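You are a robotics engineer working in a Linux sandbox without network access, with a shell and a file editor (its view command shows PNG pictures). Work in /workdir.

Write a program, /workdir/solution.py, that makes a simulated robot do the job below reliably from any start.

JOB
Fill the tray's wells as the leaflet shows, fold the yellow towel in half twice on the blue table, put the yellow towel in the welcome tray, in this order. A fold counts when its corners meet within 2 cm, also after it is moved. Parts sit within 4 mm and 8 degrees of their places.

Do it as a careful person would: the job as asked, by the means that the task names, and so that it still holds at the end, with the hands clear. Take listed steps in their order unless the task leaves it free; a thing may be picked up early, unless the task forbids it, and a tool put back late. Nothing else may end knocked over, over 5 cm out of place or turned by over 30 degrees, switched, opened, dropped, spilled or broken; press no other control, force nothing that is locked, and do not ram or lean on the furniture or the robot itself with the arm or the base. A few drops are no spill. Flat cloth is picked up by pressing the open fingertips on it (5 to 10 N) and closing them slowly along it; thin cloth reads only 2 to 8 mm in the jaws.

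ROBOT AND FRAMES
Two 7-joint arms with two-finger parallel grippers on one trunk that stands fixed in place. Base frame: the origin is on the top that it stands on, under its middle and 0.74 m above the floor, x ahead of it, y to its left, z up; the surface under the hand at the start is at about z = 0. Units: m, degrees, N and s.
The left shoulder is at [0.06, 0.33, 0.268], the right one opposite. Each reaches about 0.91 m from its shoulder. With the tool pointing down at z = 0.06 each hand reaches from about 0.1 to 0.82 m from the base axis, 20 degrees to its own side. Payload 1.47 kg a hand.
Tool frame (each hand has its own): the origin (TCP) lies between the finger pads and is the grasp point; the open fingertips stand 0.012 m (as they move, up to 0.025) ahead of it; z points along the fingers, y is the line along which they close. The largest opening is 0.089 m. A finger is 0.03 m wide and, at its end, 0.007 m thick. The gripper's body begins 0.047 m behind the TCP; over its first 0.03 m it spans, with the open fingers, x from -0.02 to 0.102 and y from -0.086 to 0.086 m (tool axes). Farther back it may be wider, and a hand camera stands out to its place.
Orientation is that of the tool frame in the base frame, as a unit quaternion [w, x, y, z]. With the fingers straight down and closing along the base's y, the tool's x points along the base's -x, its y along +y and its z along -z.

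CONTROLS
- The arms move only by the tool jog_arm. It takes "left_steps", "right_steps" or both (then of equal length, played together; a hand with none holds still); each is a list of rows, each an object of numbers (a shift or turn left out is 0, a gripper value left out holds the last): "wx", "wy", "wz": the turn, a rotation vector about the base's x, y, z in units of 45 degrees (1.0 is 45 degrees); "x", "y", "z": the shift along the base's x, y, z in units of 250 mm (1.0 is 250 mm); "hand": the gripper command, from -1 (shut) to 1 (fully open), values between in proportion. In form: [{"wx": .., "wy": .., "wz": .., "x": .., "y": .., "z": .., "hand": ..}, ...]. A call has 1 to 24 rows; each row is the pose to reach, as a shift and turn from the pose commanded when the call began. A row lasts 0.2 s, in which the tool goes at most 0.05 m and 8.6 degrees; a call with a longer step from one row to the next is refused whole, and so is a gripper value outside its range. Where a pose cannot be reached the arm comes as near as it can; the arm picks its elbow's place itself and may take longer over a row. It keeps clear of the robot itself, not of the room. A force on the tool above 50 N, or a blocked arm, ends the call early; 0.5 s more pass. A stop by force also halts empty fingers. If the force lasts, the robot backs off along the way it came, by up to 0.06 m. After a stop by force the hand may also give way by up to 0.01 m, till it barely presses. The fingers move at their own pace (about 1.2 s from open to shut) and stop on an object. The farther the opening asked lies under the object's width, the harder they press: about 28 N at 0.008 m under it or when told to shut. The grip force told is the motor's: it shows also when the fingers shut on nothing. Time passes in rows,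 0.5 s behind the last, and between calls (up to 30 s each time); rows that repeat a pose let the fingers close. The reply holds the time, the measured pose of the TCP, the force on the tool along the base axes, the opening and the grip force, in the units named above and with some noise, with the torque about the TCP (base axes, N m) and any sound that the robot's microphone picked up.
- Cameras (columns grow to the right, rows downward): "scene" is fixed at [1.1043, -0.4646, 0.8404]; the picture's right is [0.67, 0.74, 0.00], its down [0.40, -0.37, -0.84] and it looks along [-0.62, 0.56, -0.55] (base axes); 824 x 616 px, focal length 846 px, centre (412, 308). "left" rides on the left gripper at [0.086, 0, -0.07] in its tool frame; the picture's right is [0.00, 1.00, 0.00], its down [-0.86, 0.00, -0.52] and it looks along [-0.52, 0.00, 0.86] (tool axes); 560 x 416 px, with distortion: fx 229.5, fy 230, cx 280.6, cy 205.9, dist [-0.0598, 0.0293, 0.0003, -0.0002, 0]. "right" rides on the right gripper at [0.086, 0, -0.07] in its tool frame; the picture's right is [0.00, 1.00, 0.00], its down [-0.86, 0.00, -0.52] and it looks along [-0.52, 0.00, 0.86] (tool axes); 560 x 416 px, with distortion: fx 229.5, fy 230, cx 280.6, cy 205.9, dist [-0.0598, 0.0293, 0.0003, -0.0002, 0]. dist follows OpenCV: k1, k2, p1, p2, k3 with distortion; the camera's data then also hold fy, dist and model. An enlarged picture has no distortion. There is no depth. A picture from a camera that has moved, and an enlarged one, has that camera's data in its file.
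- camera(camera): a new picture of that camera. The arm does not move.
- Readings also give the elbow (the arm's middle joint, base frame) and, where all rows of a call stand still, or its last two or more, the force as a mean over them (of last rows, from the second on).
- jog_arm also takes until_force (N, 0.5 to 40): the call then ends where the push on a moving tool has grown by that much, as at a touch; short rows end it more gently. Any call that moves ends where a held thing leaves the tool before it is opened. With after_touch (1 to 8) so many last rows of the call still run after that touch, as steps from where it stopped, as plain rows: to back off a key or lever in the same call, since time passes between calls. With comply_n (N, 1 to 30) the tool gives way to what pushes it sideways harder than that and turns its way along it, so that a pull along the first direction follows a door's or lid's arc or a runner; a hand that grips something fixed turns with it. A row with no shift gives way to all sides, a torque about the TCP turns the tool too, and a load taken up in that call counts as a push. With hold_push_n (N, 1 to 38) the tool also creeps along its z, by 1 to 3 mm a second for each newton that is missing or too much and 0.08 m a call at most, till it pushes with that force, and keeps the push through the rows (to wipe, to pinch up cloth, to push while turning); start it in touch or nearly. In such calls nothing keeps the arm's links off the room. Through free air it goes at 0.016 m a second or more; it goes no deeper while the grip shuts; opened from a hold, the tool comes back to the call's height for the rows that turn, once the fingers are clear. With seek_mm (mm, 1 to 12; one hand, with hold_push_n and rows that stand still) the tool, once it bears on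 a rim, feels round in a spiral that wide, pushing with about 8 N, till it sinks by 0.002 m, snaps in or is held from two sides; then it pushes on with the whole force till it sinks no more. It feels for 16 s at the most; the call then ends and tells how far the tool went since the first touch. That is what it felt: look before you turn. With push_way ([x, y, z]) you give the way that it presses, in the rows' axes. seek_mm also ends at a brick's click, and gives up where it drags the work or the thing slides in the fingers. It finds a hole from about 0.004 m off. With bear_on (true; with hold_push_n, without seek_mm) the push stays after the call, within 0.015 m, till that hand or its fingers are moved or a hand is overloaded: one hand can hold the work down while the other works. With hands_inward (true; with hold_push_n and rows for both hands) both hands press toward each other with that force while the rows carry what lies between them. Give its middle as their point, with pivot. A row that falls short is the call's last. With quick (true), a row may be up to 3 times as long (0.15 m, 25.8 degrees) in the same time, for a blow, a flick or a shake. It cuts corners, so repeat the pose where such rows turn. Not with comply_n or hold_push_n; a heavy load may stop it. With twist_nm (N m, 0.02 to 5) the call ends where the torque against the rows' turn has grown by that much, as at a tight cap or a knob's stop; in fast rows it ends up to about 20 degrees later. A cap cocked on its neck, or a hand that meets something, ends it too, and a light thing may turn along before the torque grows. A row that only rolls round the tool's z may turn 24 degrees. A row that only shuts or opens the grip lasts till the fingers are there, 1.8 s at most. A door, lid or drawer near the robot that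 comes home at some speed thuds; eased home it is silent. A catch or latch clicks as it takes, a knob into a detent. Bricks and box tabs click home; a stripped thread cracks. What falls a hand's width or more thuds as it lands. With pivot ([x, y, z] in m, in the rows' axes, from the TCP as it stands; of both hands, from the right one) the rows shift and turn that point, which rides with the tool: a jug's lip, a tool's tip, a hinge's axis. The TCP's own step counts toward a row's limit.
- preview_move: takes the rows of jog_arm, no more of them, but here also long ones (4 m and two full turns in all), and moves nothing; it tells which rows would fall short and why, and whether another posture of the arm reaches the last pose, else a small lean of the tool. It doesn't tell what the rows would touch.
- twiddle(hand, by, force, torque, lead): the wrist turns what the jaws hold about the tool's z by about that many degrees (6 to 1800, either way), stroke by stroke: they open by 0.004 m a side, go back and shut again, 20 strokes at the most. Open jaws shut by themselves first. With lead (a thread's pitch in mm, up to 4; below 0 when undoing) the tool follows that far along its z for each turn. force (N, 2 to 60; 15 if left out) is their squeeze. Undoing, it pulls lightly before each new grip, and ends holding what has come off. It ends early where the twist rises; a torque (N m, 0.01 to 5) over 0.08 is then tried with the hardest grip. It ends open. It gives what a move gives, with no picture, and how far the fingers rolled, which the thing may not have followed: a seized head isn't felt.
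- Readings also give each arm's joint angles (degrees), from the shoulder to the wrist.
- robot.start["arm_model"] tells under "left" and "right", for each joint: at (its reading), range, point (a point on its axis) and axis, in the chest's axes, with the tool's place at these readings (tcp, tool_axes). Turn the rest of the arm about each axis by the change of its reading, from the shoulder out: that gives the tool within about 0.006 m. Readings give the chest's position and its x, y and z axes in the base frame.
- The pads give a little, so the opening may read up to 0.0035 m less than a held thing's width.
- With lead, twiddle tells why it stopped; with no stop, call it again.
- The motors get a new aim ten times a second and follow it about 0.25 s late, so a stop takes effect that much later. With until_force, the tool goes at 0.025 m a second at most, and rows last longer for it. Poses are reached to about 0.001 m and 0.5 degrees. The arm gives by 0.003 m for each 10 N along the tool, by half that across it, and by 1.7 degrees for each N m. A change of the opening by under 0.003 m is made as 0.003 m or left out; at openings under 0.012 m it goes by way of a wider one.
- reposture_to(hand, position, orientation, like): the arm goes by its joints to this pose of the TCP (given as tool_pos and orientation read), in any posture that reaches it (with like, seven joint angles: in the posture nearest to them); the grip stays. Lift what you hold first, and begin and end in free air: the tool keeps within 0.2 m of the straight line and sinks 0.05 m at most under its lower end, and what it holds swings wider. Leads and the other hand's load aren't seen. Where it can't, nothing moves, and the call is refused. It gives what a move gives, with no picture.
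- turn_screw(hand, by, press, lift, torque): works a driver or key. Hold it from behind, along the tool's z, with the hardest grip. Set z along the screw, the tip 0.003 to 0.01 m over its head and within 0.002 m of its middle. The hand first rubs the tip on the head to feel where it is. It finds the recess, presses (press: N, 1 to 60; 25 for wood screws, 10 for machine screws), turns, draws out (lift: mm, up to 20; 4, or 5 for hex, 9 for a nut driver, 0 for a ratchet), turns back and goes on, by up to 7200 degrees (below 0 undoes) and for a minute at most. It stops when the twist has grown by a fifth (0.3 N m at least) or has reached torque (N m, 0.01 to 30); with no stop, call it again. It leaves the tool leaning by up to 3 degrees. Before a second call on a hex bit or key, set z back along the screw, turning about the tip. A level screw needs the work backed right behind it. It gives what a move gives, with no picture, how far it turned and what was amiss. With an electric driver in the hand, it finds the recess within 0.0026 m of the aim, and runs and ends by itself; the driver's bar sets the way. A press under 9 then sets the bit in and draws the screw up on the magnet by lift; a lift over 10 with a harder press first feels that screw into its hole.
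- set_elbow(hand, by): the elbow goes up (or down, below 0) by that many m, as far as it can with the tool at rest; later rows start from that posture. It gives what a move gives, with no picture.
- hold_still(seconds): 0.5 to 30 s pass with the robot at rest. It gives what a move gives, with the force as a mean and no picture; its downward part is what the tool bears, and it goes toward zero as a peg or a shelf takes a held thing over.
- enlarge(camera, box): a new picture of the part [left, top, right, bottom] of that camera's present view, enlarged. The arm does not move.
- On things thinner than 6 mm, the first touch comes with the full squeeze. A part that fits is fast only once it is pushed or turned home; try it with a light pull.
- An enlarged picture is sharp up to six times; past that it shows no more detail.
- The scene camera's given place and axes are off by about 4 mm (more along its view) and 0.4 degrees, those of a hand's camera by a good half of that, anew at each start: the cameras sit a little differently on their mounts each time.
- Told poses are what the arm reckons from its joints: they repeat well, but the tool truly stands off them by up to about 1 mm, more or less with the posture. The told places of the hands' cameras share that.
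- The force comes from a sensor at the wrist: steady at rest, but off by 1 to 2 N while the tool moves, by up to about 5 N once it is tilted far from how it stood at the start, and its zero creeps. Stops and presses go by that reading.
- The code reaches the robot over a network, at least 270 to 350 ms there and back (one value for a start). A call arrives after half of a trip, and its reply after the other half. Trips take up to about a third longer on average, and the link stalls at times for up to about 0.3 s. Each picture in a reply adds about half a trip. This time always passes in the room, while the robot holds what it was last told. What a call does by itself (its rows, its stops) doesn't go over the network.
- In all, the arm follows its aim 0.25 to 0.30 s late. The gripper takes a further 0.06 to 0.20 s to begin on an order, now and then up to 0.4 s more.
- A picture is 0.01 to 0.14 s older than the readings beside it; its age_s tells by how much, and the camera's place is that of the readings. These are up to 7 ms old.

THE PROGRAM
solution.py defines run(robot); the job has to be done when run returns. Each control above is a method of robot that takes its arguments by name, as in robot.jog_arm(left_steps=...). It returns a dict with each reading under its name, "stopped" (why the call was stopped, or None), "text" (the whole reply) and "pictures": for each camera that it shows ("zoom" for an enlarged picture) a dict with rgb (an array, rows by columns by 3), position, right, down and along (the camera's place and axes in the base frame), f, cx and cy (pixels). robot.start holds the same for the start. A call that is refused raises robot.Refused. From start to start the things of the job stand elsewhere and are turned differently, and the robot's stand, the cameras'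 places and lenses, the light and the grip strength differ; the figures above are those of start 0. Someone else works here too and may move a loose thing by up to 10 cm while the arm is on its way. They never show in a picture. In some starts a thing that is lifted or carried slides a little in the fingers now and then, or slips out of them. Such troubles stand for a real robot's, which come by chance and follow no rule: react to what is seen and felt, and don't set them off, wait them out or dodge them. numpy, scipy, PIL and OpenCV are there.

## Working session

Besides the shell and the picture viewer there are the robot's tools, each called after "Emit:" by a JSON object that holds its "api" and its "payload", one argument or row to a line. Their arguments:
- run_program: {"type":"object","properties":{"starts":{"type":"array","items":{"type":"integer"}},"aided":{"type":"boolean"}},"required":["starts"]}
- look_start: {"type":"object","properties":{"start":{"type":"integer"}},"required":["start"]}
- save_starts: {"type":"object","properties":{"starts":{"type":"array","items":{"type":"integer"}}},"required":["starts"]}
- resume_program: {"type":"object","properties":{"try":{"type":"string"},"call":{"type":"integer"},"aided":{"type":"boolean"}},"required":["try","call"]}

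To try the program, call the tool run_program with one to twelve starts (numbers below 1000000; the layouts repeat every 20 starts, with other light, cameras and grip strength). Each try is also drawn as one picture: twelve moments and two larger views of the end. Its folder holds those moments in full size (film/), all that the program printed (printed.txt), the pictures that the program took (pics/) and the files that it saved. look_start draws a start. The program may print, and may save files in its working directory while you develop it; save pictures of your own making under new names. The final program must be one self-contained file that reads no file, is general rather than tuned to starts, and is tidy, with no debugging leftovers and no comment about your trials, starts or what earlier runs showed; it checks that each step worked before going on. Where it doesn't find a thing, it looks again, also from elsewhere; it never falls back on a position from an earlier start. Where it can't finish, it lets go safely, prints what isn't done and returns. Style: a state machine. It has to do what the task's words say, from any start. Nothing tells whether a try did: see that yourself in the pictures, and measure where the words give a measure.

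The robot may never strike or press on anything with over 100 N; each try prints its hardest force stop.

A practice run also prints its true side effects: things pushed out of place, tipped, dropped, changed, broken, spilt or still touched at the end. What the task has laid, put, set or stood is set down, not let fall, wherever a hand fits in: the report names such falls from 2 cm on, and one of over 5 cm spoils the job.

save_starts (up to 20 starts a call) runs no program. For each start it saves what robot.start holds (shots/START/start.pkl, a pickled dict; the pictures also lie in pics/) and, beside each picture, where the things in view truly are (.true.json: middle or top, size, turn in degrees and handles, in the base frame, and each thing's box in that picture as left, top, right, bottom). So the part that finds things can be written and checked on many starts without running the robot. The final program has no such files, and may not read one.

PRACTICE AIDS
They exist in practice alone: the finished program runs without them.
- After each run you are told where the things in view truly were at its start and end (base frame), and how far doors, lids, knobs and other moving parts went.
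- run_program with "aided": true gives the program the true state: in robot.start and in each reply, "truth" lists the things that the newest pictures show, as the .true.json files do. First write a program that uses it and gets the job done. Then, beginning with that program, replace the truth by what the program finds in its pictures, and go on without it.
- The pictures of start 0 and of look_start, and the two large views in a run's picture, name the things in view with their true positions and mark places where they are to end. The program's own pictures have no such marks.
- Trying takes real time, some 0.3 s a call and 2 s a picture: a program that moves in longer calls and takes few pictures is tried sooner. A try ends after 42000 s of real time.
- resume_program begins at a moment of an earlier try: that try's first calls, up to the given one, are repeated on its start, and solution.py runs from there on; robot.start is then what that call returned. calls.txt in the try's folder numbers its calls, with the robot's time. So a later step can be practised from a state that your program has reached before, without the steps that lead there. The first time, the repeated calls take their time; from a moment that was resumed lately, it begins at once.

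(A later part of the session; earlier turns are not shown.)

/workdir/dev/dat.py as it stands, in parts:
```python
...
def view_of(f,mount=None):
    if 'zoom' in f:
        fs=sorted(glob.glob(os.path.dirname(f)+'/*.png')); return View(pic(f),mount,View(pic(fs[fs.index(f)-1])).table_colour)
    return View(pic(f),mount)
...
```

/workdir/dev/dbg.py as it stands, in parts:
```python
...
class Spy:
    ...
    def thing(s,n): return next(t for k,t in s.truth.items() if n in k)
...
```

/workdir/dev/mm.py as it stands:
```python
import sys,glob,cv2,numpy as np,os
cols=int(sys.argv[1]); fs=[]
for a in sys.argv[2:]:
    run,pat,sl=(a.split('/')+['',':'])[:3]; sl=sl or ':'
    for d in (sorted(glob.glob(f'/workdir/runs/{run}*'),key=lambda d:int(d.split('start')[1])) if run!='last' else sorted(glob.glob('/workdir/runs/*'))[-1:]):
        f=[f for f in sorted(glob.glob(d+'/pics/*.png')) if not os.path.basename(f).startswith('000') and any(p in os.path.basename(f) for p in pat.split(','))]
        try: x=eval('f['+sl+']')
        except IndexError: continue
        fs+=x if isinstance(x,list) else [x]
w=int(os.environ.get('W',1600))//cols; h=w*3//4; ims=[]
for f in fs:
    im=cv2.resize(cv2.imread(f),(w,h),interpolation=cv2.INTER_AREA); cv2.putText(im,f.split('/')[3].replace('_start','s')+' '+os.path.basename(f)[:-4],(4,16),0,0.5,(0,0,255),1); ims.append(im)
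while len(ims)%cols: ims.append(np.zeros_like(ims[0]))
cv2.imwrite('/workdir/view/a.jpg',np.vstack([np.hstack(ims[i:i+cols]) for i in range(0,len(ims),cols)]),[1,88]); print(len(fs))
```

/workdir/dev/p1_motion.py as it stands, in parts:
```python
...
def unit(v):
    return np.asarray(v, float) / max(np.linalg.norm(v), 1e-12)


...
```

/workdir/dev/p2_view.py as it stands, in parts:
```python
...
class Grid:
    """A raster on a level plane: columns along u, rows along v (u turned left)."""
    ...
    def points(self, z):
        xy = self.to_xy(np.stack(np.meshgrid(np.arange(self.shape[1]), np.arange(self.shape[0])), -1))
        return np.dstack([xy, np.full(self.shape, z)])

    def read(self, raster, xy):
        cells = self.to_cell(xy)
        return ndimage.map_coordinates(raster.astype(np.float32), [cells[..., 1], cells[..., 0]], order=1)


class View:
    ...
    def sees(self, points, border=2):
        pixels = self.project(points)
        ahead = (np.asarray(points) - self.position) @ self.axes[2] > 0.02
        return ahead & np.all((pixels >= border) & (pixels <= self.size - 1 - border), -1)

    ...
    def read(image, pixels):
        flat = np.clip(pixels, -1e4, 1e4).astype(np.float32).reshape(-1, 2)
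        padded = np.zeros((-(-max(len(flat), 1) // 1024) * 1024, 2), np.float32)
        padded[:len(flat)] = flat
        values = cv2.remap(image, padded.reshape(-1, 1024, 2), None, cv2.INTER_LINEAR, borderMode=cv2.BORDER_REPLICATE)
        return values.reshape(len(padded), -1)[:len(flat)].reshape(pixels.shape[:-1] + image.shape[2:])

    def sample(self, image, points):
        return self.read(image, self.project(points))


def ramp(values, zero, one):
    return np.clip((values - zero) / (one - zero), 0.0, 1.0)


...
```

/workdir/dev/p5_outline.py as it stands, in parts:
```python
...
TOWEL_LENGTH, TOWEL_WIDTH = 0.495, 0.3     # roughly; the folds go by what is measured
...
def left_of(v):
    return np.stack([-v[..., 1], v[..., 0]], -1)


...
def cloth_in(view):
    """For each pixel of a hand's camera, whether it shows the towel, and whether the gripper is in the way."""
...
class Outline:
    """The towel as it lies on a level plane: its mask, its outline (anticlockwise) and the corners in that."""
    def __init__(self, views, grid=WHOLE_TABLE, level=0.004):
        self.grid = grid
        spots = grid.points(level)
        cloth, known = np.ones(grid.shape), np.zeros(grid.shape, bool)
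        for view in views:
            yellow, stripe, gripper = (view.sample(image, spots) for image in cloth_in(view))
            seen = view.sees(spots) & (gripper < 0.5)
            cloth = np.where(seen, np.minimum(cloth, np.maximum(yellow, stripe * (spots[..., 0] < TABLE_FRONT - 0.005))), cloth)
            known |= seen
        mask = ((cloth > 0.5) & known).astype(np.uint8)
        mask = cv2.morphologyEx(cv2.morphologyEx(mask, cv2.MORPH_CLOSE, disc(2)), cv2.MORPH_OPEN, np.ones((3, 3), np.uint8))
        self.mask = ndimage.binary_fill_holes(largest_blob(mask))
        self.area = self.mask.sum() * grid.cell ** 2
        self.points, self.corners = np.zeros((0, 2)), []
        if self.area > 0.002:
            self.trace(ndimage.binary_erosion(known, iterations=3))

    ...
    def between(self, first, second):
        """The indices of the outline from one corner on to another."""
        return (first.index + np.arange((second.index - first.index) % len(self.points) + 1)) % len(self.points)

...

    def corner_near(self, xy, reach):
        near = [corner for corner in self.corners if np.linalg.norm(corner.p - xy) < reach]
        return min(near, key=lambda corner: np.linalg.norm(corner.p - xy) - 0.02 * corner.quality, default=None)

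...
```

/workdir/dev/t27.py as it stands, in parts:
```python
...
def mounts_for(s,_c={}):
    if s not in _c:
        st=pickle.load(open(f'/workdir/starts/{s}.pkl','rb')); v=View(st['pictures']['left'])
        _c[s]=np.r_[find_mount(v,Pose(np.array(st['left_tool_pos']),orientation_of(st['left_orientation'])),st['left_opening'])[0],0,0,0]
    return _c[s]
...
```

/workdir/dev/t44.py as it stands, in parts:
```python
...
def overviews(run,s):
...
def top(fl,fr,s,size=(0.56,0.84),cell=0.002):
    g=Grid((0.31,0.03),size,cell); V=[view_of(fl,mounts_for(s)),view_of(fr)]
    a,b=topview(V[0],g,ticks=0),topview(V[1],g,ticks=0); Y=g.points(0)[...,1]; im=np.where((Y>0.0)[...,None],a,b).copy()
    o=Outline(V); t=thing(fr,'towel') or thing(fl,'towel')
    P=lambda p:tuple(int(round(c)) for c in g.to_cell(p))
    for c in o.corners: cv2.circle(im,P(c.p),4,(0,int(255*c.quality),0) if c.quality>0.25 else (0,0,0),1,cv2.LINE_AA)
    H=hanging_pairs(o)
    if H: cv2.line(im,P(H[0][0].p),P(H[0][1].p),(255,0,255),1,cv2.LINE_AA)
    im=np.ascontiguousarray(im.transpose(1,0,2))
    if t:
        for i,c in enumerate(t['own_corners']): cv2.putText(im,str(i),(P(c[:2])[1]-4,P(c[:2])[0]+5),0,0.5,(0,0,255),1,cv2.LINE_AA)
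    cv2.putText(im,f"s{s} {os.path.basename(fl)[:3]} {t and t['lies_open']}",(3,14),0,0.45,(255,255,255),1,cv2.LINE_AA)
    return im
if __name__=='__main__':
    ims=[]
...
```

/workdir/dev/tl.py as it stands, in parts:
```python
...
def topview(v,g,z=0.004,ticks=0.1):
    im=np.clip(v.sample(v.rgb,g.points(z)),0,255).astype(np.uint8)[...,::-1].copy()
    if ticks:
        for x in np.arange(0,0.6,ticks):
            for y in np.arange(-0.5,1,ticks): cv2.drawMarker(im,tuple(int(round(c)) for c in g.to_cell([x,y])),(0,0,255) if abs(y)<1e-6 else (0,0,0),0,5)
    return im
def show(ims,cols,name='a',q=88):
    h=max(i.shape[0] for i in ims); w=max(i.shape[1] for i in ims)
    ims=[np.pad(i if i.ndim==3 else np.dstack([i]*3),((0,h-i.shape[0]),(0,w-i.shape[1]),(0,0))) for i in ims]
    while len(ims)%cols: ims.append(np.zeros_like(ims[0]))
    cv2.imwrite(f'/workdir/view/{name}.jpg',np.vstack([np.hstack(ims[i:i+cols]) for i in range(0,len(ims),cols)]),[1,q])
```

Emit:
{"api": "resume_program", "payload": {
  "try": "037_start13",
  "call": 248,
  "aided": true
}}

```text
start 13: the program ran to its end; ended at 490 s after 18 calls; force stops 0; side effects: none; picture: runs/042_start13/film.png
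truly, at the start (base frame, m): oak welcome tray middle [0.267, 0.703, 0.017], turned 8.0 degrees; blue tooth tumbler middle [0.44, -0.139, 0.043], turned -30.0 degrees; little shampoo bottle middle [0.325, -0.061, 0.039], turned 120.0 degrees; little gel bottle middle [0.428, 0.031, 0.043], turned 80.0 degrees; little lotion bottle middle [0.353, -0.204, 0.046], turned -16.0 degrees; wrapped rose soap middle [0.476, 0.057, 0.031], turned 74.0 degrees; yellow towel middle [0.368, 0.191, 0.023], its own corners [[0.289, 0.127, 0.009], [0.384, 0.276, 0.003], [0.38, 0.21, 0.065], [0.447, 0.05, 0.003]], 25% lying open; welcome tray top [0.305, 0.709, 0.006], turned 8.0 degrees
truly, at the end (base frame, m): oak welcome tray middle [0.267, 0.703, 0.017], turned 8.0 degrees; blue tooth tumbler middle [0.148, 0.803, 0.049], turned -46.0 degrees; little shampoo bottle middle [0.157, 0.738, 0.045], turned 105.0 degrees; little gel bottle middle [0.165, 0.685, 0.049], turned 18.0 degrees; little lotion bottle middle [0.172, 0.633, 0.052], turned -36.0 degrees; wrapped rose soap middle [0.179, 0.579, 0.037], turned 9.0 degrees; yellow towel middle [0.398, 0.126, 0.013], its own corners [[0.459, 0.228, 0.027], [0.455, 0.24, 0.003], [0.46, 0.235, 0.005], [0.463, 0.229, 0.016]], 25% lying open; blue table top [0.17, 0.3, 0.0], turned 90.0 degrees; welcome tray top [0.305, 0.709, 0.006], turned 8.0 degrees
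S=0.086,opening=0.078,closed=0.02,off=0.035,back=0.089,depth=0.004,land=((0.005,0.06,-35),(0.0,0.022,-35),(0.0,0.022,0))
packet: 0.257 by 0.169, fill 0.91
before D8 -2,-2,21 1,-2,3 -2,5,8 4,-1,12
hang 0.0159 [(31, 11, -10), (32, 12, -46), (37, 11, -39), (38, 13, -23)]
laid 0.0149 [(31, 9, -9), (33, 20, -44), (36, 14, -38), (37, 13, -23)]
after D14 0,-5,27 -4,7,3 1,2,5 4,-4,16 510
```

Emit:
{"api": "resume_program", "payload": {
  "try": "037_start13",
  "call": 248,
  "aided": true
}}

```text
start 13: the program ran to its end; ended at 489 s after 18 calls; force stops 0; side effects: none; picture: runs/043_start13/film.png
truly, at the start (base frame, m): oak welcome tray middle [0.267, 0.703, 0.017], turned 8.0 degrees; blue tooth tumbler middle [0.44, -0.139, 0.043], turned -30.0 degrees; little shampoo bottle middle [0.325, -0.061, 0.039], turned 120.0 degrees; little gel bottle middle [0.428, 0.031, 0.043], turned 80.0 degrees; little lotion bottle middle [0.353, -0.204, 0.046], turned -16.0 degrees; wrapped rose soap middle [0.476, 0.057, 0.031], turned 74.0 degrees; yellow towel middle [0.368, 0.191, 0.023], its own corners [[0.289, 0.127, 0.009], [0.384, 0.276, 0.003], [0.38, 0.21, 0.065], [0.447, 0.05, 0.003]], 25% lying open; welcome tray top [0.305, 0.709, 0.006], turned 8.0 degrees
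truly, at the end (base frame, m): oak welcome tray middle [0.267, 0.703, 0.017], turned 8.0 degrees; blue tooth tumbler middle [0.148, 0.803, 0.049], turned -46.0 degrees; little shampoo bottle middle [0.157, 0.738, 0.045], turned 105.0 degrees; little gel bottle middle [0.165, 0.685, 0.049], turned 18.0 degrees; little lotion bottle middle [0.172, 0.633, 0.052], turned -36.0 degrees; wrapped rose soap middle [0.179, 0.579, 0.037], turned 9.0 degrees; yellow towel middle [0.389, 0.136, 0.014], its own corners [[0.453, 0.248, 0.023], [0.451, 0.244, 0.003], [0.453, 0.257, 0.009], [0.446, 0.253, 0.015]], 24% lying open; blue table top [0.17, 0.3, 0.0], turned 90.0 degrees; welcome tray top [0.305, 0.709, 0.006], turned 8.0 degrees
S=0.1,opening=0.085,closed=0.02,off=0.01,end=-1,back=0.089,depth=0.004
packet: 0.257 by 0.169, fill 0.91
before D8 -2,-2,21 1,-2,3 -2,5,8 4,-1,12
hang 0.0192 [(58, 21, -169), (47, -24, -199), (50, -13, -194), (48, 10, -183)]
laid 0.0192 [(58, 146, -42), (56, 140, -62), (58, 153, -56), (51, 152, -50)]
after D13 2,-2,23 0,-6,3 2,6,9 -5,2,15 271
```

```bash
cd /workdir/dev; W=1680 python3 mm.py 3 042/zoom/-3: 043/zoom/-3:
```

```text
6
```

View /workdir/view/a.jpg

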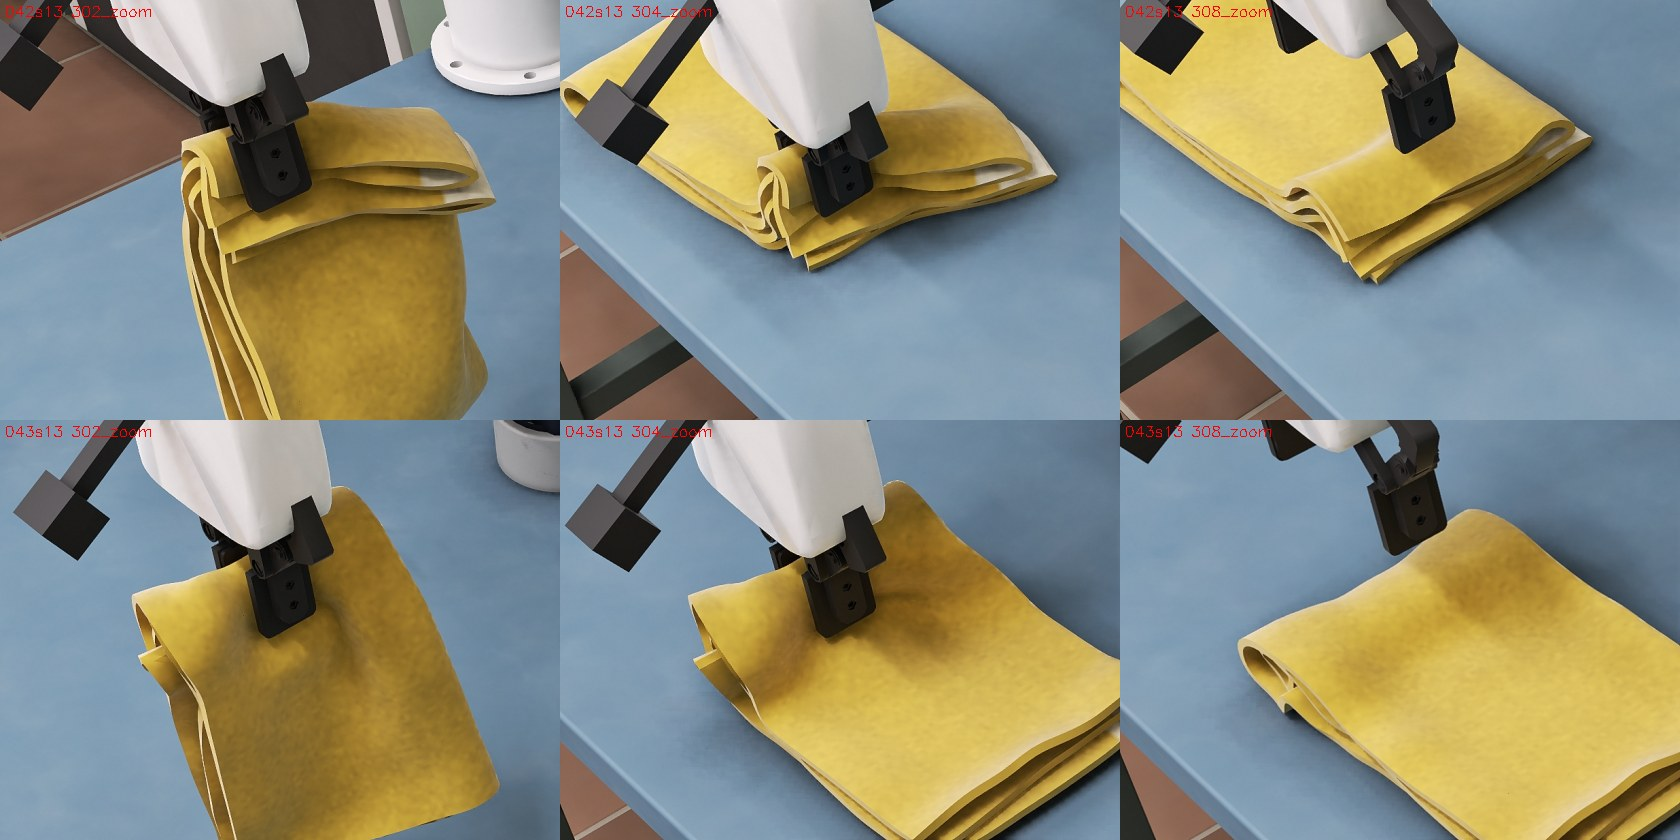

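```bash
cd /workdir/dev; cat > t46.py <<'E'
from t44 import *
def edges(views,g):
    spots=g.points(0.008); out=np.zeros(g.shape,np.float32); wsum=np.zeros(g.shape,np.float32)
    for v in views:
        L=v.sample(np.ascontiguousarray(v.tones[...,2]),spots); seen=v.sees(spots)&(v.sample(cloth_in(v)[2],spots)<0.5)
        G=cv2.GaussianBlur(L,(0,0),1.0); e=np.hypot(cv2.Sobel(G,cv2.CV_32F,1,0),cv2.Sobel(G,cv2.CV_32F,0,1))/8
        w=seen/np.linalg.norm(spots-v.position,axis=2)**8; out+=e*w; wsum+=w
    return out/np.maximum(wsum,1e-6)
if __name__=='__main__':
    ims=[]
    for s,ks in ((2,(4,6)),(7,(4,5,9)),(13,(2,3)),(0,(8,))):
        O=overviews('037',s)
        for k in ks:
            fl,fr=O[k]; g=Grid((0.33,0.0),(0.42,0.63),0.0015); V=[view_of(fl,mounts_for(s)),view_of(fr)]
            a,b=topview(V[0],g,ticks=0),topview(V[1],g,ticks=0); im=np.where((g.points(0)[...,1]>0)[...,None],a,b)
            e=np.clip(edges(V,g)*5000,0,255).astype(np.uint8)
            ims+=[np.ascontiguousarray(im.transpose(1,0,2)),np.dstack([e.T]*3)]
    show(ims,4)
E
python3 t46.py
```

```text
(no output)
```

View /workdir/view/a.jpg

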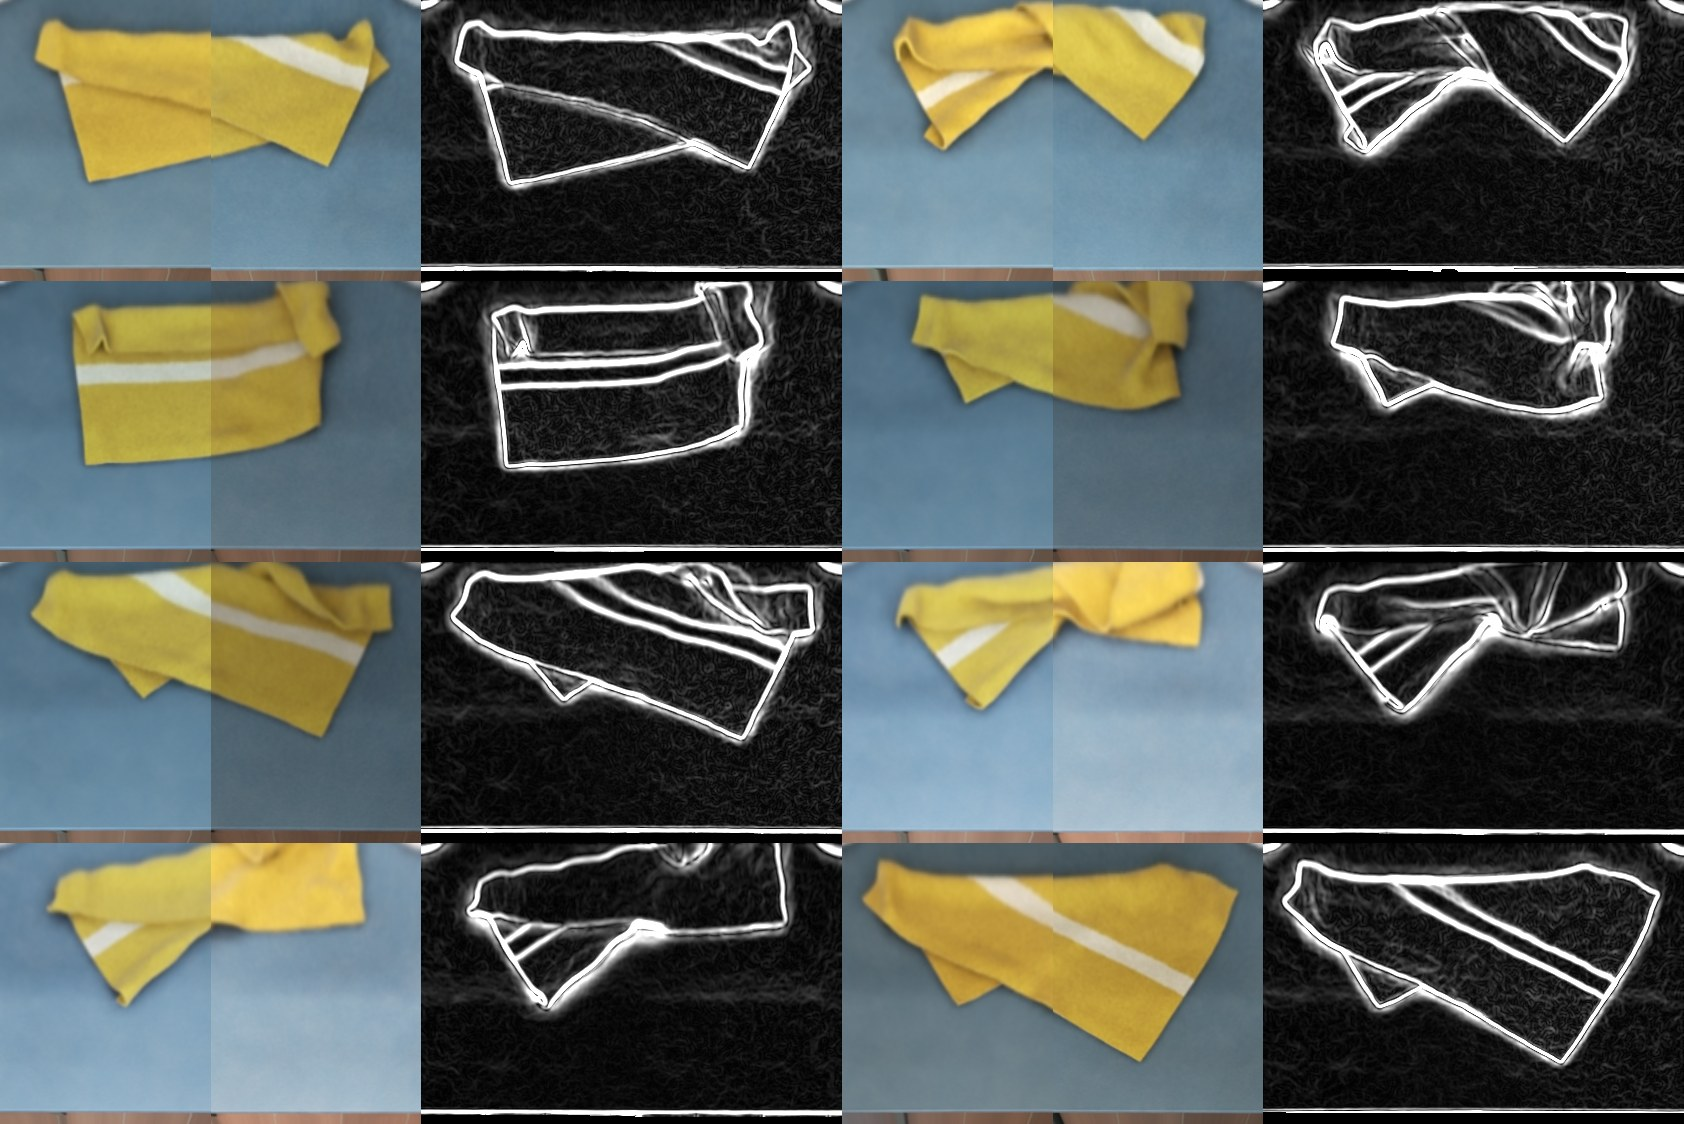

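```bash
cd /workdir/dev; cp p5_outline.py bak/p5_b.py; cp p7_towel.py bak/p7_b.py; python3 - <<'E'
s=open('p5_outline.py').read()
s=s.replace('''        cloth, known = np.ones(grid.shape), np.zeros(grid.shape, bool)
        for view in views:
            yellow, stripe, gripper = (view.sample(image, spots) for image in cloth_in(view))
            seen = view.sees(spots) & (gripper < 0.5)
            cloth = np.where(seen, np.minimum(cloth, np.maximum(yellow, stripe * (spots[..., 0] < TABLE_FRONT - 0.005))), cloth)
            known |= seen
''','''        cloth, nearest = np.ones(grid.shape), np.full(grid.shape, np.inf)
        self.contrast = np.zeros(grid.shape)     # how sharply the lightness changes, per metre
        for view in views:
            yellow, stripe, gripper = (view.sample(image, spots) for image in cloth_in(view))
            seen = view.sees(spots) & (gripper < 0.5)
            cloth = np.where(seen, np.minimum(cloth, np.maximum(yellow, stripe * (spots[..., 0] < TABLE_FRONT - 0.005))), cloth)
            distance = np.where(seen, np.linalg.norm(spots - view.position, axis=2), np.inf)
            contrast = ndimage.gaussian_gradient_magnitude(view.sample(view.tones, spots)[..., 2], 1.2) / grid.cell
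            self.contrast, nearest = np.where(distance < nearest, contrast, self.contrast), np.minimum(distance, nearest)
        known = np.isfinite(nearest)
''')
s=s.replace('''    def corner_near(self''','''    def edge_share(self, first, second):
        """For how much of the way between two places an edge shows: the outline, or a hem that lies on top."""
        chord = second - first
        offsets = np.arange(-0.045, 0.0451, 0.0015)
        spots = np.linspace(first, second, 90)[:, None] + offsets[:, None] * left_of(unit(chord))
        on_outline = np.abs(np.gradient(self.grid.read(self.mask, spots), axis=1)) > 0.1
        evidence = np.maximum(on_outline, ramp(self.grid.read(self.contrast, spots), 6.0, 12.0))
        near_chord = np.where(np.abs(offsets) < 0.016, 0.0, -np.inf)
        best = near_chord
        for row in evidence:
            best = ndimage.maximum_filter1d(best, 3) + row
        return float((best + near_chord).max() / len(evidence))

    def corner_near(self''')
open('p5_outline.py','w').write(s)
E
cat > t47.py <<'E'
from t44 import *
def load(run,s):
    for fl,fr in overviews(run,s):
        t=thing(fr,'towel') or thing(fl,'towel')
        yield os.path.basename(fl)[:-9],Outline([view_of(fl,mounts_for(s)),view_of(fr)]),np.array(t['own_corners']),t['lies_open']
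def label(p,C):
    d=np.linalg.norm(C[:,:2]-p,axis=1); return str(d.argmin()) if d.min()<0.03 else '-'
if __name__=='__main__':
  for s in eval(sys.argv[2]):
    for n,o,C,op in load(sys.argv[1],s):
        r=[]
        for a,b in itertools.combinations(o.corners,2):
            span=np.linalg.norm(a.p-b.p)
            if abs(span-TOWEL_LENGTH)<0.06 and max(a.quality,b.quality)>0.25:
                e=o.edge_share(a.p,b.p); L=label(a.p,C)+label(b.p,C)
                if e>0.7 or L in('01','10','23','32'): r.append(f"{L} {span:.2f} e{e:.2f} q{a.quality:.1f},{b.quality:.1f}")
        print(s,n,op,f"A{o.area:.3f}",' '.join(f"{label(c.p,C)}:{c.quality:.1f}" for c in o.corners if c.quality>0.25),'|',' | '.join(r))
E
python3 t47.py 037 0,2,4,6,7,10,13
```

```text
0 205 0.25 A0.039 3:1.0 -:0.9 -:0.6 | 
0 222 0.6 A0.095 0:1.0 -:0.6 3:1.0 | -3 0.49 e0.79 q0.6,1.0
0 240 0.63 A0.099 3:1.0 -:1.0 -:0.3 -:0.8 | 
0 256 0.61 A0.098 0:1.0 -:1.0 -:0.9 | 0- 0.45 e0.99 q1.0,1.0 | -- 0.45 e0.73 q1.0,0.0 | -- 0.49 e0.83 q1.0,0.1
0 273 0.65 A0.099 3:1.0 | 
0 289 0.6 A0.091 0:1.0 -:0.8 | 0- 0.44 e0.84 q1.0,0.8 | -- 0.44 e0.81 q0.8,0.0
0 305 0.56 A0.088 3:1.0 -:0.8 | 
0 320 0.66 A0.096 3:1.0 1:1.0 0:1.0 | 31 0.54 e0.96 q1.0,1.0 | 1- 0.48 e0.99 q1.0,0.0 | 1- 0.50 e0.99 q1.0,0.0
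0 336 0.64 A0.101 3:0.8 0:1.0 2:1.0 -:1.0 | 32 0.49 e1.00 q0.8,1.0 | 31 0.54 e0.93 q0.8,0.0 | 01 0.46 e0.48 q1.0,0.0 | 01 0.44 e0.53 q1.0,0.0 | 2- 0.50 e0.71 q1.0,1.0 | 1- 0.54 e0.99 q0.0,1.0 | 1- 0.52 e1.00 q0.0,1.0
0 354 0.77 A0.116 0:1.0 1:1.0 -:0.4 3:0.7 | 01 0.50 e1.00 q1.0,1.0 | -- 0.45 e1.00 q0.4,0.0 | -- 0.48 e1.00 q0.4,0.0 | -3 0.48 e0.95 q0.4,0.2 | -3 0.48 e0.96 q0.4,0.7
2 170 0.26 A0.039 3:1.0 -:0.3 -:0.7 -:0.4 -:1.0 | 
2 188 0.46 A0.071 0:0.5 -:1.0 -:1.0 | 
2 205 0.44 A0.068 3:1.0 -:0.5 -:0.5 | 3- 0.46 e0.98 q1.0,0.0 | 3- 0.47 e0.82 q1.0,0.5
2 214 0.44 A0.069 3:1.0 -:0.7 -:0.9 -:0.5 | 3- 0.46 e0.99 q1.0,0.0 | 3- 0.47 e0.83 q1.0,0.7
2 232 0.56 A0.088 0:1.0 2:1.0 1:0.9 -:0.3 | 32 0.47 e1.00 q0.0,1.0 | 31 0.54 e0.82 q0.0,0.9 | 01 0.49 e0.77 q1.0,0.9 | 2- 0.49 e0.78 q1.0,0.3 | 1- 0.53 e1.00 q0.9,0.3 | -- 0.49 e1.00 q0.0,0.3 | -- 0.46 e1.00 q0.0,0.3
2 238 0.56 A0.088 0:1.0 2:1.0 -:0.6 | 32 0.48 e1.00 q0.0,1.0 | 01 0.49 e0.77 q1.0,0.0 | 2- 0.48 e0.79 q1.0,0.6 | 1- 0.53 e1.00 q0.0,0.6 | -- 0.50 e1.00 q0.1,0.6 | -- 0.46 e1.00 q0.0,0.6
2 255 0.4 A0.065 3:0.8 3:0.9 2:1.0 -:0.6 -:0.4 | 3- 0.47 e0.76 q0.8,0.6 | 3- 0.45 e0.75 q0.9,0.6 | -- 0.46 e0.99 q0.6,0.4
2 271 0.44 A0.069 -:1.0 1:1.0 -:1.0 | -- 0.46 e0.80 q1.0,1.0 | -3 0.47 e0.79 q1.0,0.0
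2 296 0.46 A0.068  | 
2 312 0.55 A0.087 3:1.0 -:1.0 1:0.9 -:0.9 | 3- 0.49 e1.00 q1.0,1.0 | 3- 0.51 e0.77 q1.0,0.0 | 31 0.54 e0.74 q1.0,0.9 | -- 0.46 e0.91 q1.0,0.9 | -- 0.47 e0.91 q1.0,0.0 | -- 0.47 e0.87 q1.0,0.0 | -- 0.46 e0.91 q0.0,0.9 | 1- 0.48 e0.97 q0.9,0.9 | 1- 0.49 e0.86 q0.9,0.0 | 1- 0.50 e0.85 q0.9,0.0
2 328 0.67 A0.103 0:0.9 1:1.0 -:0.4 | 01 0.49 e1.00 q0.9,1.0 | -- 0.48 e1.00 q0.0,0.4 | -- 0.46 e1.00 q0.0,0.4
4 172 0.25 A0.040 3:1.0 -:0.5 -:1.0 -:0.7 -:0.6 | 
4 190 0.51 A0.079 0:1.0 -:0.8 -:1.0 | 0- 0.44 e0.78 q1.0,0.2
4 207 0.72 A0.108 3:1.0 2:1.0 | 32 0.48 e0.78 q1.0,1.0Traceback (most recent call last):
  File "/workdir/dev/t47.py", line 10, in <module>
    for n,o,C,op in load(sys.argv[1],s):
                    ~~~~^^^^^^^^^^^^^^^
  File "/workdir/dev/t47.py", line 5, in load
    yield os.path.basename(fl)[:-9],Outline([view_of(fl,mounts_for(s)),view_of(fr)]),np.array(t['own_corners']),t['lies_open']
                                                                                              ~^^^^^^^^^^^^^^^
TypeError: 'NoneType' object is not subscriptable
```

```bash
cd /workdir/dev; cat > t48.py <<'E'
from t44 import *
def pics_by_state(run,s):
    d=f'/workdir/runs/{run}_start{s}'; fs=sorted([f for f in glob.glob(d+'/pics/*.png') if not os.path.basename(f).startswith('000')],key=lambda f:int(os.path.basename(f).split('_')[0])); k=-1; out=[]
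    for l in open(d+'/log.txt'):
        w=l.split()
        if w[0]=='#': out.append((w[1],[]))
        if len(w)>2 and w[2] in('camera','enlarge') and 'REFUSED' not in l:
            k+=1
            if out and k<len(fs): out[-1][1].append(fs[k])
    return out
if __name__=='__main__':
  ims=[]
  for s in eval(sys.argv[2]):
    for st,fs in pics_by_state(sys.argv[1],s):
        if st=='FIRST_FOLD' and len(fs)>=4:
            fl,fr=fs[-2:]; C=np.array(thing(fr,'towel')['own_corners']); lo=C[np.argsort(C[:,2])[:2]]; lo=lo[np.argsort(-lo[:,1])]
            o=Outline([view_of(fl,mounts_for(s)),view_of(fr)],Grid((0.45,lo[:,1].mean()),(0.18,0.66),0.001),0.003)
            L,R=o.corner_near(lo[0,:2],0.07),o.corner_near(lo[1,:2],0.07); P=o.points[o.between(R,L)][4:-4]
            res=P[:,0]-np.polyval(np.polyfit(P[:,1],P[:,0],2),P[:,1])
            print(s,(lo*1000).round().astype(int).tolist(),(L.p*1000).round(),(R.p*1000).round(),round(L.quality,2),round(R.quality,2),'res %.1f'%(1000*np.abs(res).max()),'bend %.0f'%np.abs(o.bends[o.between(R,L)][12:-12]).max(),o.real[o.between(R,L)].mean().round(2), 'contrast',np.percentile(o.grid.read(o.contrast,P[10:-10,None]-np.array([[d,0] for d in np.arange(0.012,0.06,0.004)])),[50,95]).round(1))
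E
python3 t48.py 037 0,2,4,6,7,10,13
```

```text
0 [[455, 250, 3], [458, -248, 6]] [458. 250.] [ 462. -250.] 1.0 1.0 res 1.5 bend 10 1.0 contrast [ 7.4 15.8]
2 [[443, 251, 3], [460, -245, 6]] [446. 251.] [ 460. -245.] 1.0 1.0 res 2.4 bend 22 1.0 contrast [ 6.5 14.1]
4 [[438, 245, 3], [428, -251, 4]] [442. 248.] [ 429. -248.] 1.0 1.0 res 1.4 bend 13 1.0 contrast [ 4.7 10. ]
6 [[463, 241, 6], [411, -250, 3]] [465. 244.] [ 430. -257.] 1.0 1.0 res 6.6 bend 23 1.0 contrast [ 8.9 22.5]
7 [[455, 247, 4], [450, -249, 3]] [458. 246.] [ 451. -249.] 1.0 1.0 res 1.8 bend 10 1.0 contrast [ 5.7 11.7]
10 [[421, 211, 5], [453, -283, 4]] [422. 214.] [ 454. -284.] 1.0 1.0 res 2.1 bend 11 1.0 contrast [4.4 9.4]
13 [[455, 247, 5], [449, -251, 5]] [458. 249.] [ 450. -254.] 1.0 1.0 res 1.8 bend 6 1.0 contrast [3.9 8.1]
```

```bash
cd /workdir/dev; cat p3c_find.py | sed -n 1,202p; W=1680 python3 mm.py 4 037_start10/left/-5:
```

```text
from p3b_fit import *
#<
# ----------------------------------------------------------------------------
# Finding the parts and the tray
# ----------------------------------------------------------------------------

def colour_scores(part, views, middles, turns):
    """How well the pictures show the part at each of many poses; 1 is best."""
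    skin = middles[:, None] + (part.skin - part.middle) @ turns.transpose(0, 2, 1)
    normals = part.normals @ turns.transpose(0, 2, 1)
    own = part.pieces[0][1]
    total, seen = np.zeros(len(middles)), np.full(len(middles), 0.15)
    for view in views:
        toward = view.position - middles
        facing = (normals @ (toward / np.linalg.norm(toward, axis=1, keepdims=True))[..., None])[..., 0]
        pixels = view.project(skin)
        visible = view.sees(skin) * (1 - view.read(view.colour("black"), pixels))
        weights = np.maximum(facing, 0.0)
        weights /= weights.sum(1, keepdims=True)
        fits = np.zeros(facing.shape)
        for paint in set(part.paints):
            these = [p == paint for p in part.paints]
            fits[:, these] = view.read(view.colour(*paint), pixels[:, these])
        rim = np.abs(facing) < 0.4
        halo = (view.sample(view.colour(own), skin + 0.011 * normals) * rim).sum(1) / np.maximum(rim.sum(1), 1)
        share = (weights * visible).sum(1)
        total += (weights * visible * fits).sum(1) - 0.8 * halo * share
        seen += share
    return total / seen


def climb(score, middle, R, slack, rounds=5, count=160):
    """Improves a pose by trying random changes that get smaller; slack is in mm and degrees."""
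    random, best = np.random.default_rng(0), -np.inf
    for k in range(rounds):
        changes = random.normal(size=(count, 6)) * slack * 0.65 ** k
        changes[0] = 0.0
        middles, turns = middle + changes[:, :3] / 1000, turn(changes[:, 3:]) @ R
        scores = score(middles, turns)
        middle, R, best = middles[scores.argmax()], turns[scores.argmax()], scores.max()
    return best, middle, R


def rests(part, fallen):
    """The ways in which a part can rest on a level top, as (orientation, height of its middle)."""
    ways = [([0, 0, 0], part.height / 2, 360 if part.is_round else 15, 180)]
    if fallen:
        ways += [([0, 90, 0], part.half[0], 20, 360), ([0, 180, 0], part.height / 2, 360 if part.is_round else 15, 180)]
        ways += [] if part.is_round else [([90, 0, 0], part.half[1], 20, 360)]
    return [(turn([0, 0, yaw]) @ turn(tip), height) for tip, height, step, span in ways for yaw in range(0, span, step)]


def refine_part(part, views, pose, free=False, reaches=(5, 3, 2, 1.5)):
    slack = [6, 6, 4, 6, 6, 6] if free else [6, 6, 0.3, 0.1, 0.1, 0.1 if part.is_round and is_upright(pose) else 8]
    return fit_outline(views, part_sketch(part), pose, slack, reaches, pivot=placed(pose, part.middle))


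def settle_part(part, views, pose, free=False):
    """The best of the outline fits that start at the pose and a little beside it."""
    away = unit(at(pose.p - views[0].position, 0.0))
    shifts = [by * away for by in (0.0, 0.005, -0.005, -0.01)] + [by * np.cross(UP, away) for by in (0.004, -0.004)]
    fits = [refine_part(part, views, Pose(pose.p + shift, pose.R), free) for shift in shifts]
    return max(fits, key=lambda fit: fit[1])[0]


def part_merit(part, views, pose):
    """How surely the part is at this pose, by colours and edges; above 0.3 it is there."""
    colours = colour_scores(part, views, placed(pose, [part.middle]), pose.R[None])[0]
    edges = fit_outline(views, part_sketch(part), pose, [0.01] * 6, (2,))[1]
    return max(colours, 0.0) * (0.35 + edges)


def find_part(part, views, spots, fallen=False):
    """The likeliest pose of a part over these spots of the table, and its merit."""
    def score(middles, turns):
        return colour_scores(part, views, middles, turns)

    hints = [cv2.dilate(view.colour(part.pieces[-1][1] if part.name == "lotion" else part.pieces[0][1]), disc(12))
             for view in views]
    trials = []
    for R, height in rests(part, fallen):
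        for lift in (0.0, 0.025) if fallen else (0.0,):
            middles = spots + (height + lift) * UP
            hinted = [view.sees(middles) * view.sample(hint, middles) for view, hint in zip(views, hints)]
            middles = middles[np.max(hinted, 0) > 0.7]
            if len(middles):
                scores = score(middles, np.tile(R, (len(middles), 1, 1)))
                trials += [(scores[k], middles[k], R, lift) for k in np.argsort(-scores)[:12]]
    trials.sort(key=lambda trial: -trial[0])
    tried, found = [], [(None, 0.0)]
    for _, middle, R, lift in trials:
        if len(tried) >= (7 if fallen else 3):
            break
        if any(np.linalg.norm(middle - m) < 0.02 and R[:, 2] @ S[:, 2] > 0.8 and abs(R[2, 1] - S[2, 1]) < 0.5
               for m, S in tried):
            continue
        tried.append((middle, R))
        for free in ([True] if lift else [False, True] if fallen else [False]):
            _, centre, S = climb(score, middle, R, np.array([6, 6, 8, 12, 12, 12] if free else [5, 5, 0, 0, 0, 10]))
            pose = settle_part(part, views, Pose(centre - S @ part.middle, S), free)
            if placed(pose, part.points)[:, 2].min() > -0.006:
                found.append((pose, part_merit(part, views, pose) * (0.85 if free else 1.0)))
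    return max(found, key=lambda entry: entry[1])


def level_search(view, image, points, weights, around, shifts, yaws):
    """The level pose near `around` at which the weighted points see the most in the image."""
    moves = np.array([[x, y, 0.0] for x in shifts[0] for y in shifts[1]])
    best = (-np.inf, around)
    for yaw in yaws:
        pose = Pose(around.p, turn([0.0, 0.0, yaw]) @ around.R)
        spots = placed(pose, points) + moves[:, None]
        scores = (view.sample(image, spots) * view.sees(spots)) @ weights / np.abs(weights).sum()
        scores -= 0.05 * np.linalg.norm(moves, axis=1) + 1e-4 * abs(yaw)
        if scores.max() > best[0]:
            best = (scores.max(), Pose(pose.p + moves[scores.argmax()], pose.R))
    return best


def steps(reach, step):
    return np.arange(-reach, reach + step / 2, step)


def tray_by_outline(view, around, reach, yaws):
    """The tray's pose within a few mm, from where the oak ends."""
    oak = (2 * view.colour("oak") - 1) * (1 - view.colour("black", "yellow"))
    along = np.linspace(-0.93, 0.93, 12)
    square = np.array([way for t in along for way in ([1, t], [-1, t], [t, 1], [t, -1])])
    weights = np.repeat([1.0, -1.0], len(square))
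    pose = around
    for gap, shifts, turns in ((0.014, (steps(reach[0], 0.012), steps(reach[1], 0.012)), yaws),
                               (0.005, (steps(0.015, 0.003),) * 2, steps(4, 1.0))):
        flat = np.vstack([square * (TRAY_HALF - gap), square * (TRAY_HALF + gap)])
        score, pose = level_search(view, oak, np.hstack([flat, np.full((len(flat), 1), 0.024)]), weights, pose, shifts, turns)
    return score, pose


def tray_by_wells(view, around, empty, in_the_way, reach):
    """The tray's pose from the rims of the empty wells, and the share of them that is seen there."""
    sketch = wells_sketch(empty, in_the_way)
    rim = sketch(view, around)[0][::3]
    if len(rim) < 6:
        return around, 0.0
    centres = np.array([at(part.well, WELL_TOP) for part in empty])
    outward = rim - centres[np.linalg.norm(rim[:, None] - centres, axis=2).argmin(1)]
    outward *= 0.0025 / np.linalg.norm(outward, axis=1, keepdims=True)
    pivot = rim.mean(0)
    shifted = compose(around, standing(pivot, 0.0))
    _, shifted = level_search(view, view.shades.mean(2), np.vstack([rim + outward, rim - outward]) - pivot,
                              np.repeat([1.0, -1.0], len(rim)), shifted, (steps(reach, 0.0015),) * 2, steps(200 * reach, 1.0))
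    guess = compose(shifted, standing(-pivot, 0.0))
    return fit_outline([view], sketch, guess, [3, 3, 0.8, 0.15, 0.15, 1], (2, 1, 1), pivot=shifted.p, dark_inside=True)


def find_tray(view, empty, in_the_way=(), last=None):
    """The tray's pose, or None. Without a last pose its empty wells tell which way it faces."""
    if last is None:
        score, rough = tray_by_outline(view, standing([0.27, 0.62, 0.0], 0.0), (0.15, 0.26), steps(45, 3.0))
        guesses = [compose(rough, standing(np.zeros(3), 90.0 * k)) for k in range(4)]
    else:
        score, rough = tray_by_outline(view, last, (0.12, 0.12), steps(24, 3.0))
        guesses = [rough]
    if not empty:
        return rough if score > 0.3 else None
    pose, support = max((tray_by_wells(view, guess, empty, in_the_way, 0.015) for guess in guesses), key=lambda fit: fit[1])
    return pose if support > 0.55 else None


def part_in_hand(part, view, tool, hold, felt=False):
    """The pose of a held part, which may have slid or swung between the pads, or None.

    With `felt`, a touch has just told how far down it hangs.
    """
    downs = (0.0,) if felt else (0.0, 0.004, -0.004, 0.008, 0.012, -0.008, 0.016)
    trials = [(ahead, down, 0) for ahead in (0.0, 0.003, -0.003) for down in downs]
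    trials += [(0.0, down, swing) for swing in (6, -6, 14, -14, 22, -22) for down in downs[:4]]
    best, best_support = None, 0.56
    for count, (ahead, down, swing) in enumerate(trials):
        moved = Pose(tool.p + tool.R @ [ahead, 0.0, 0.0] - down * UP, tool.R @ turn([0.0, swing, 0.0]))
        slack = [2.5, 1.0, 0.7 if felt else 4, 0.6, 5 if swing else 0.6, 0.3]
        pose, support = fit_outline([view], part_sketch(part), compose(moved, inverse(hold)), slack, (3, 2, 1, 1),
                                    axes=downward(heading(tool.R[:, 1]) + 90.0), pivot=tool.p)
        support -= 2 * abs(down) + 0.08 * bool(swing)
        if support > best_support:
            best, best_support = pose, support
        if best_support > 0.7 and count >= 3 * len(downs) - 1:
            break
    return best


def well_shows(part, view, tray):
    """What the picture shows in the part's well: "part", "nothing", or None if it does not tell."""
    def outside_well(view, pose):
        points, normals = part_sketch(part)(view, pose)
        shown = (points[:, 2] > WELL_TOP) & (view.sample(view.colour("black"), placed(pose, points)) < 0.5)
        return points[shown], normals[shown]

    trays = [Pose(tray.p + 0.003 * at(way, 0.0), tray.R) for way in ([0, 0], [1, 0], [-1, 0], [0, 1], [0, -1])]
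    outline = max(fit_outline([view], outside_well, seat(part, pose), [2, 2, 0.5, 0.5, 0.5, 1], (3, 2, 1))[1] for pose in trays)
    rim = max(fit_outline([view], wells_sketch([part]), pose, [2, 2, 0.5, 0.15, 0.15, 0.3], (3, 2, 1), dark_inside=True)[1]
              for pose in trays)
    return "part" if outline > max(0.62, rim + 0.1) else "nothing" if rim > max(0.65, outline + 0.15) else None
5
```

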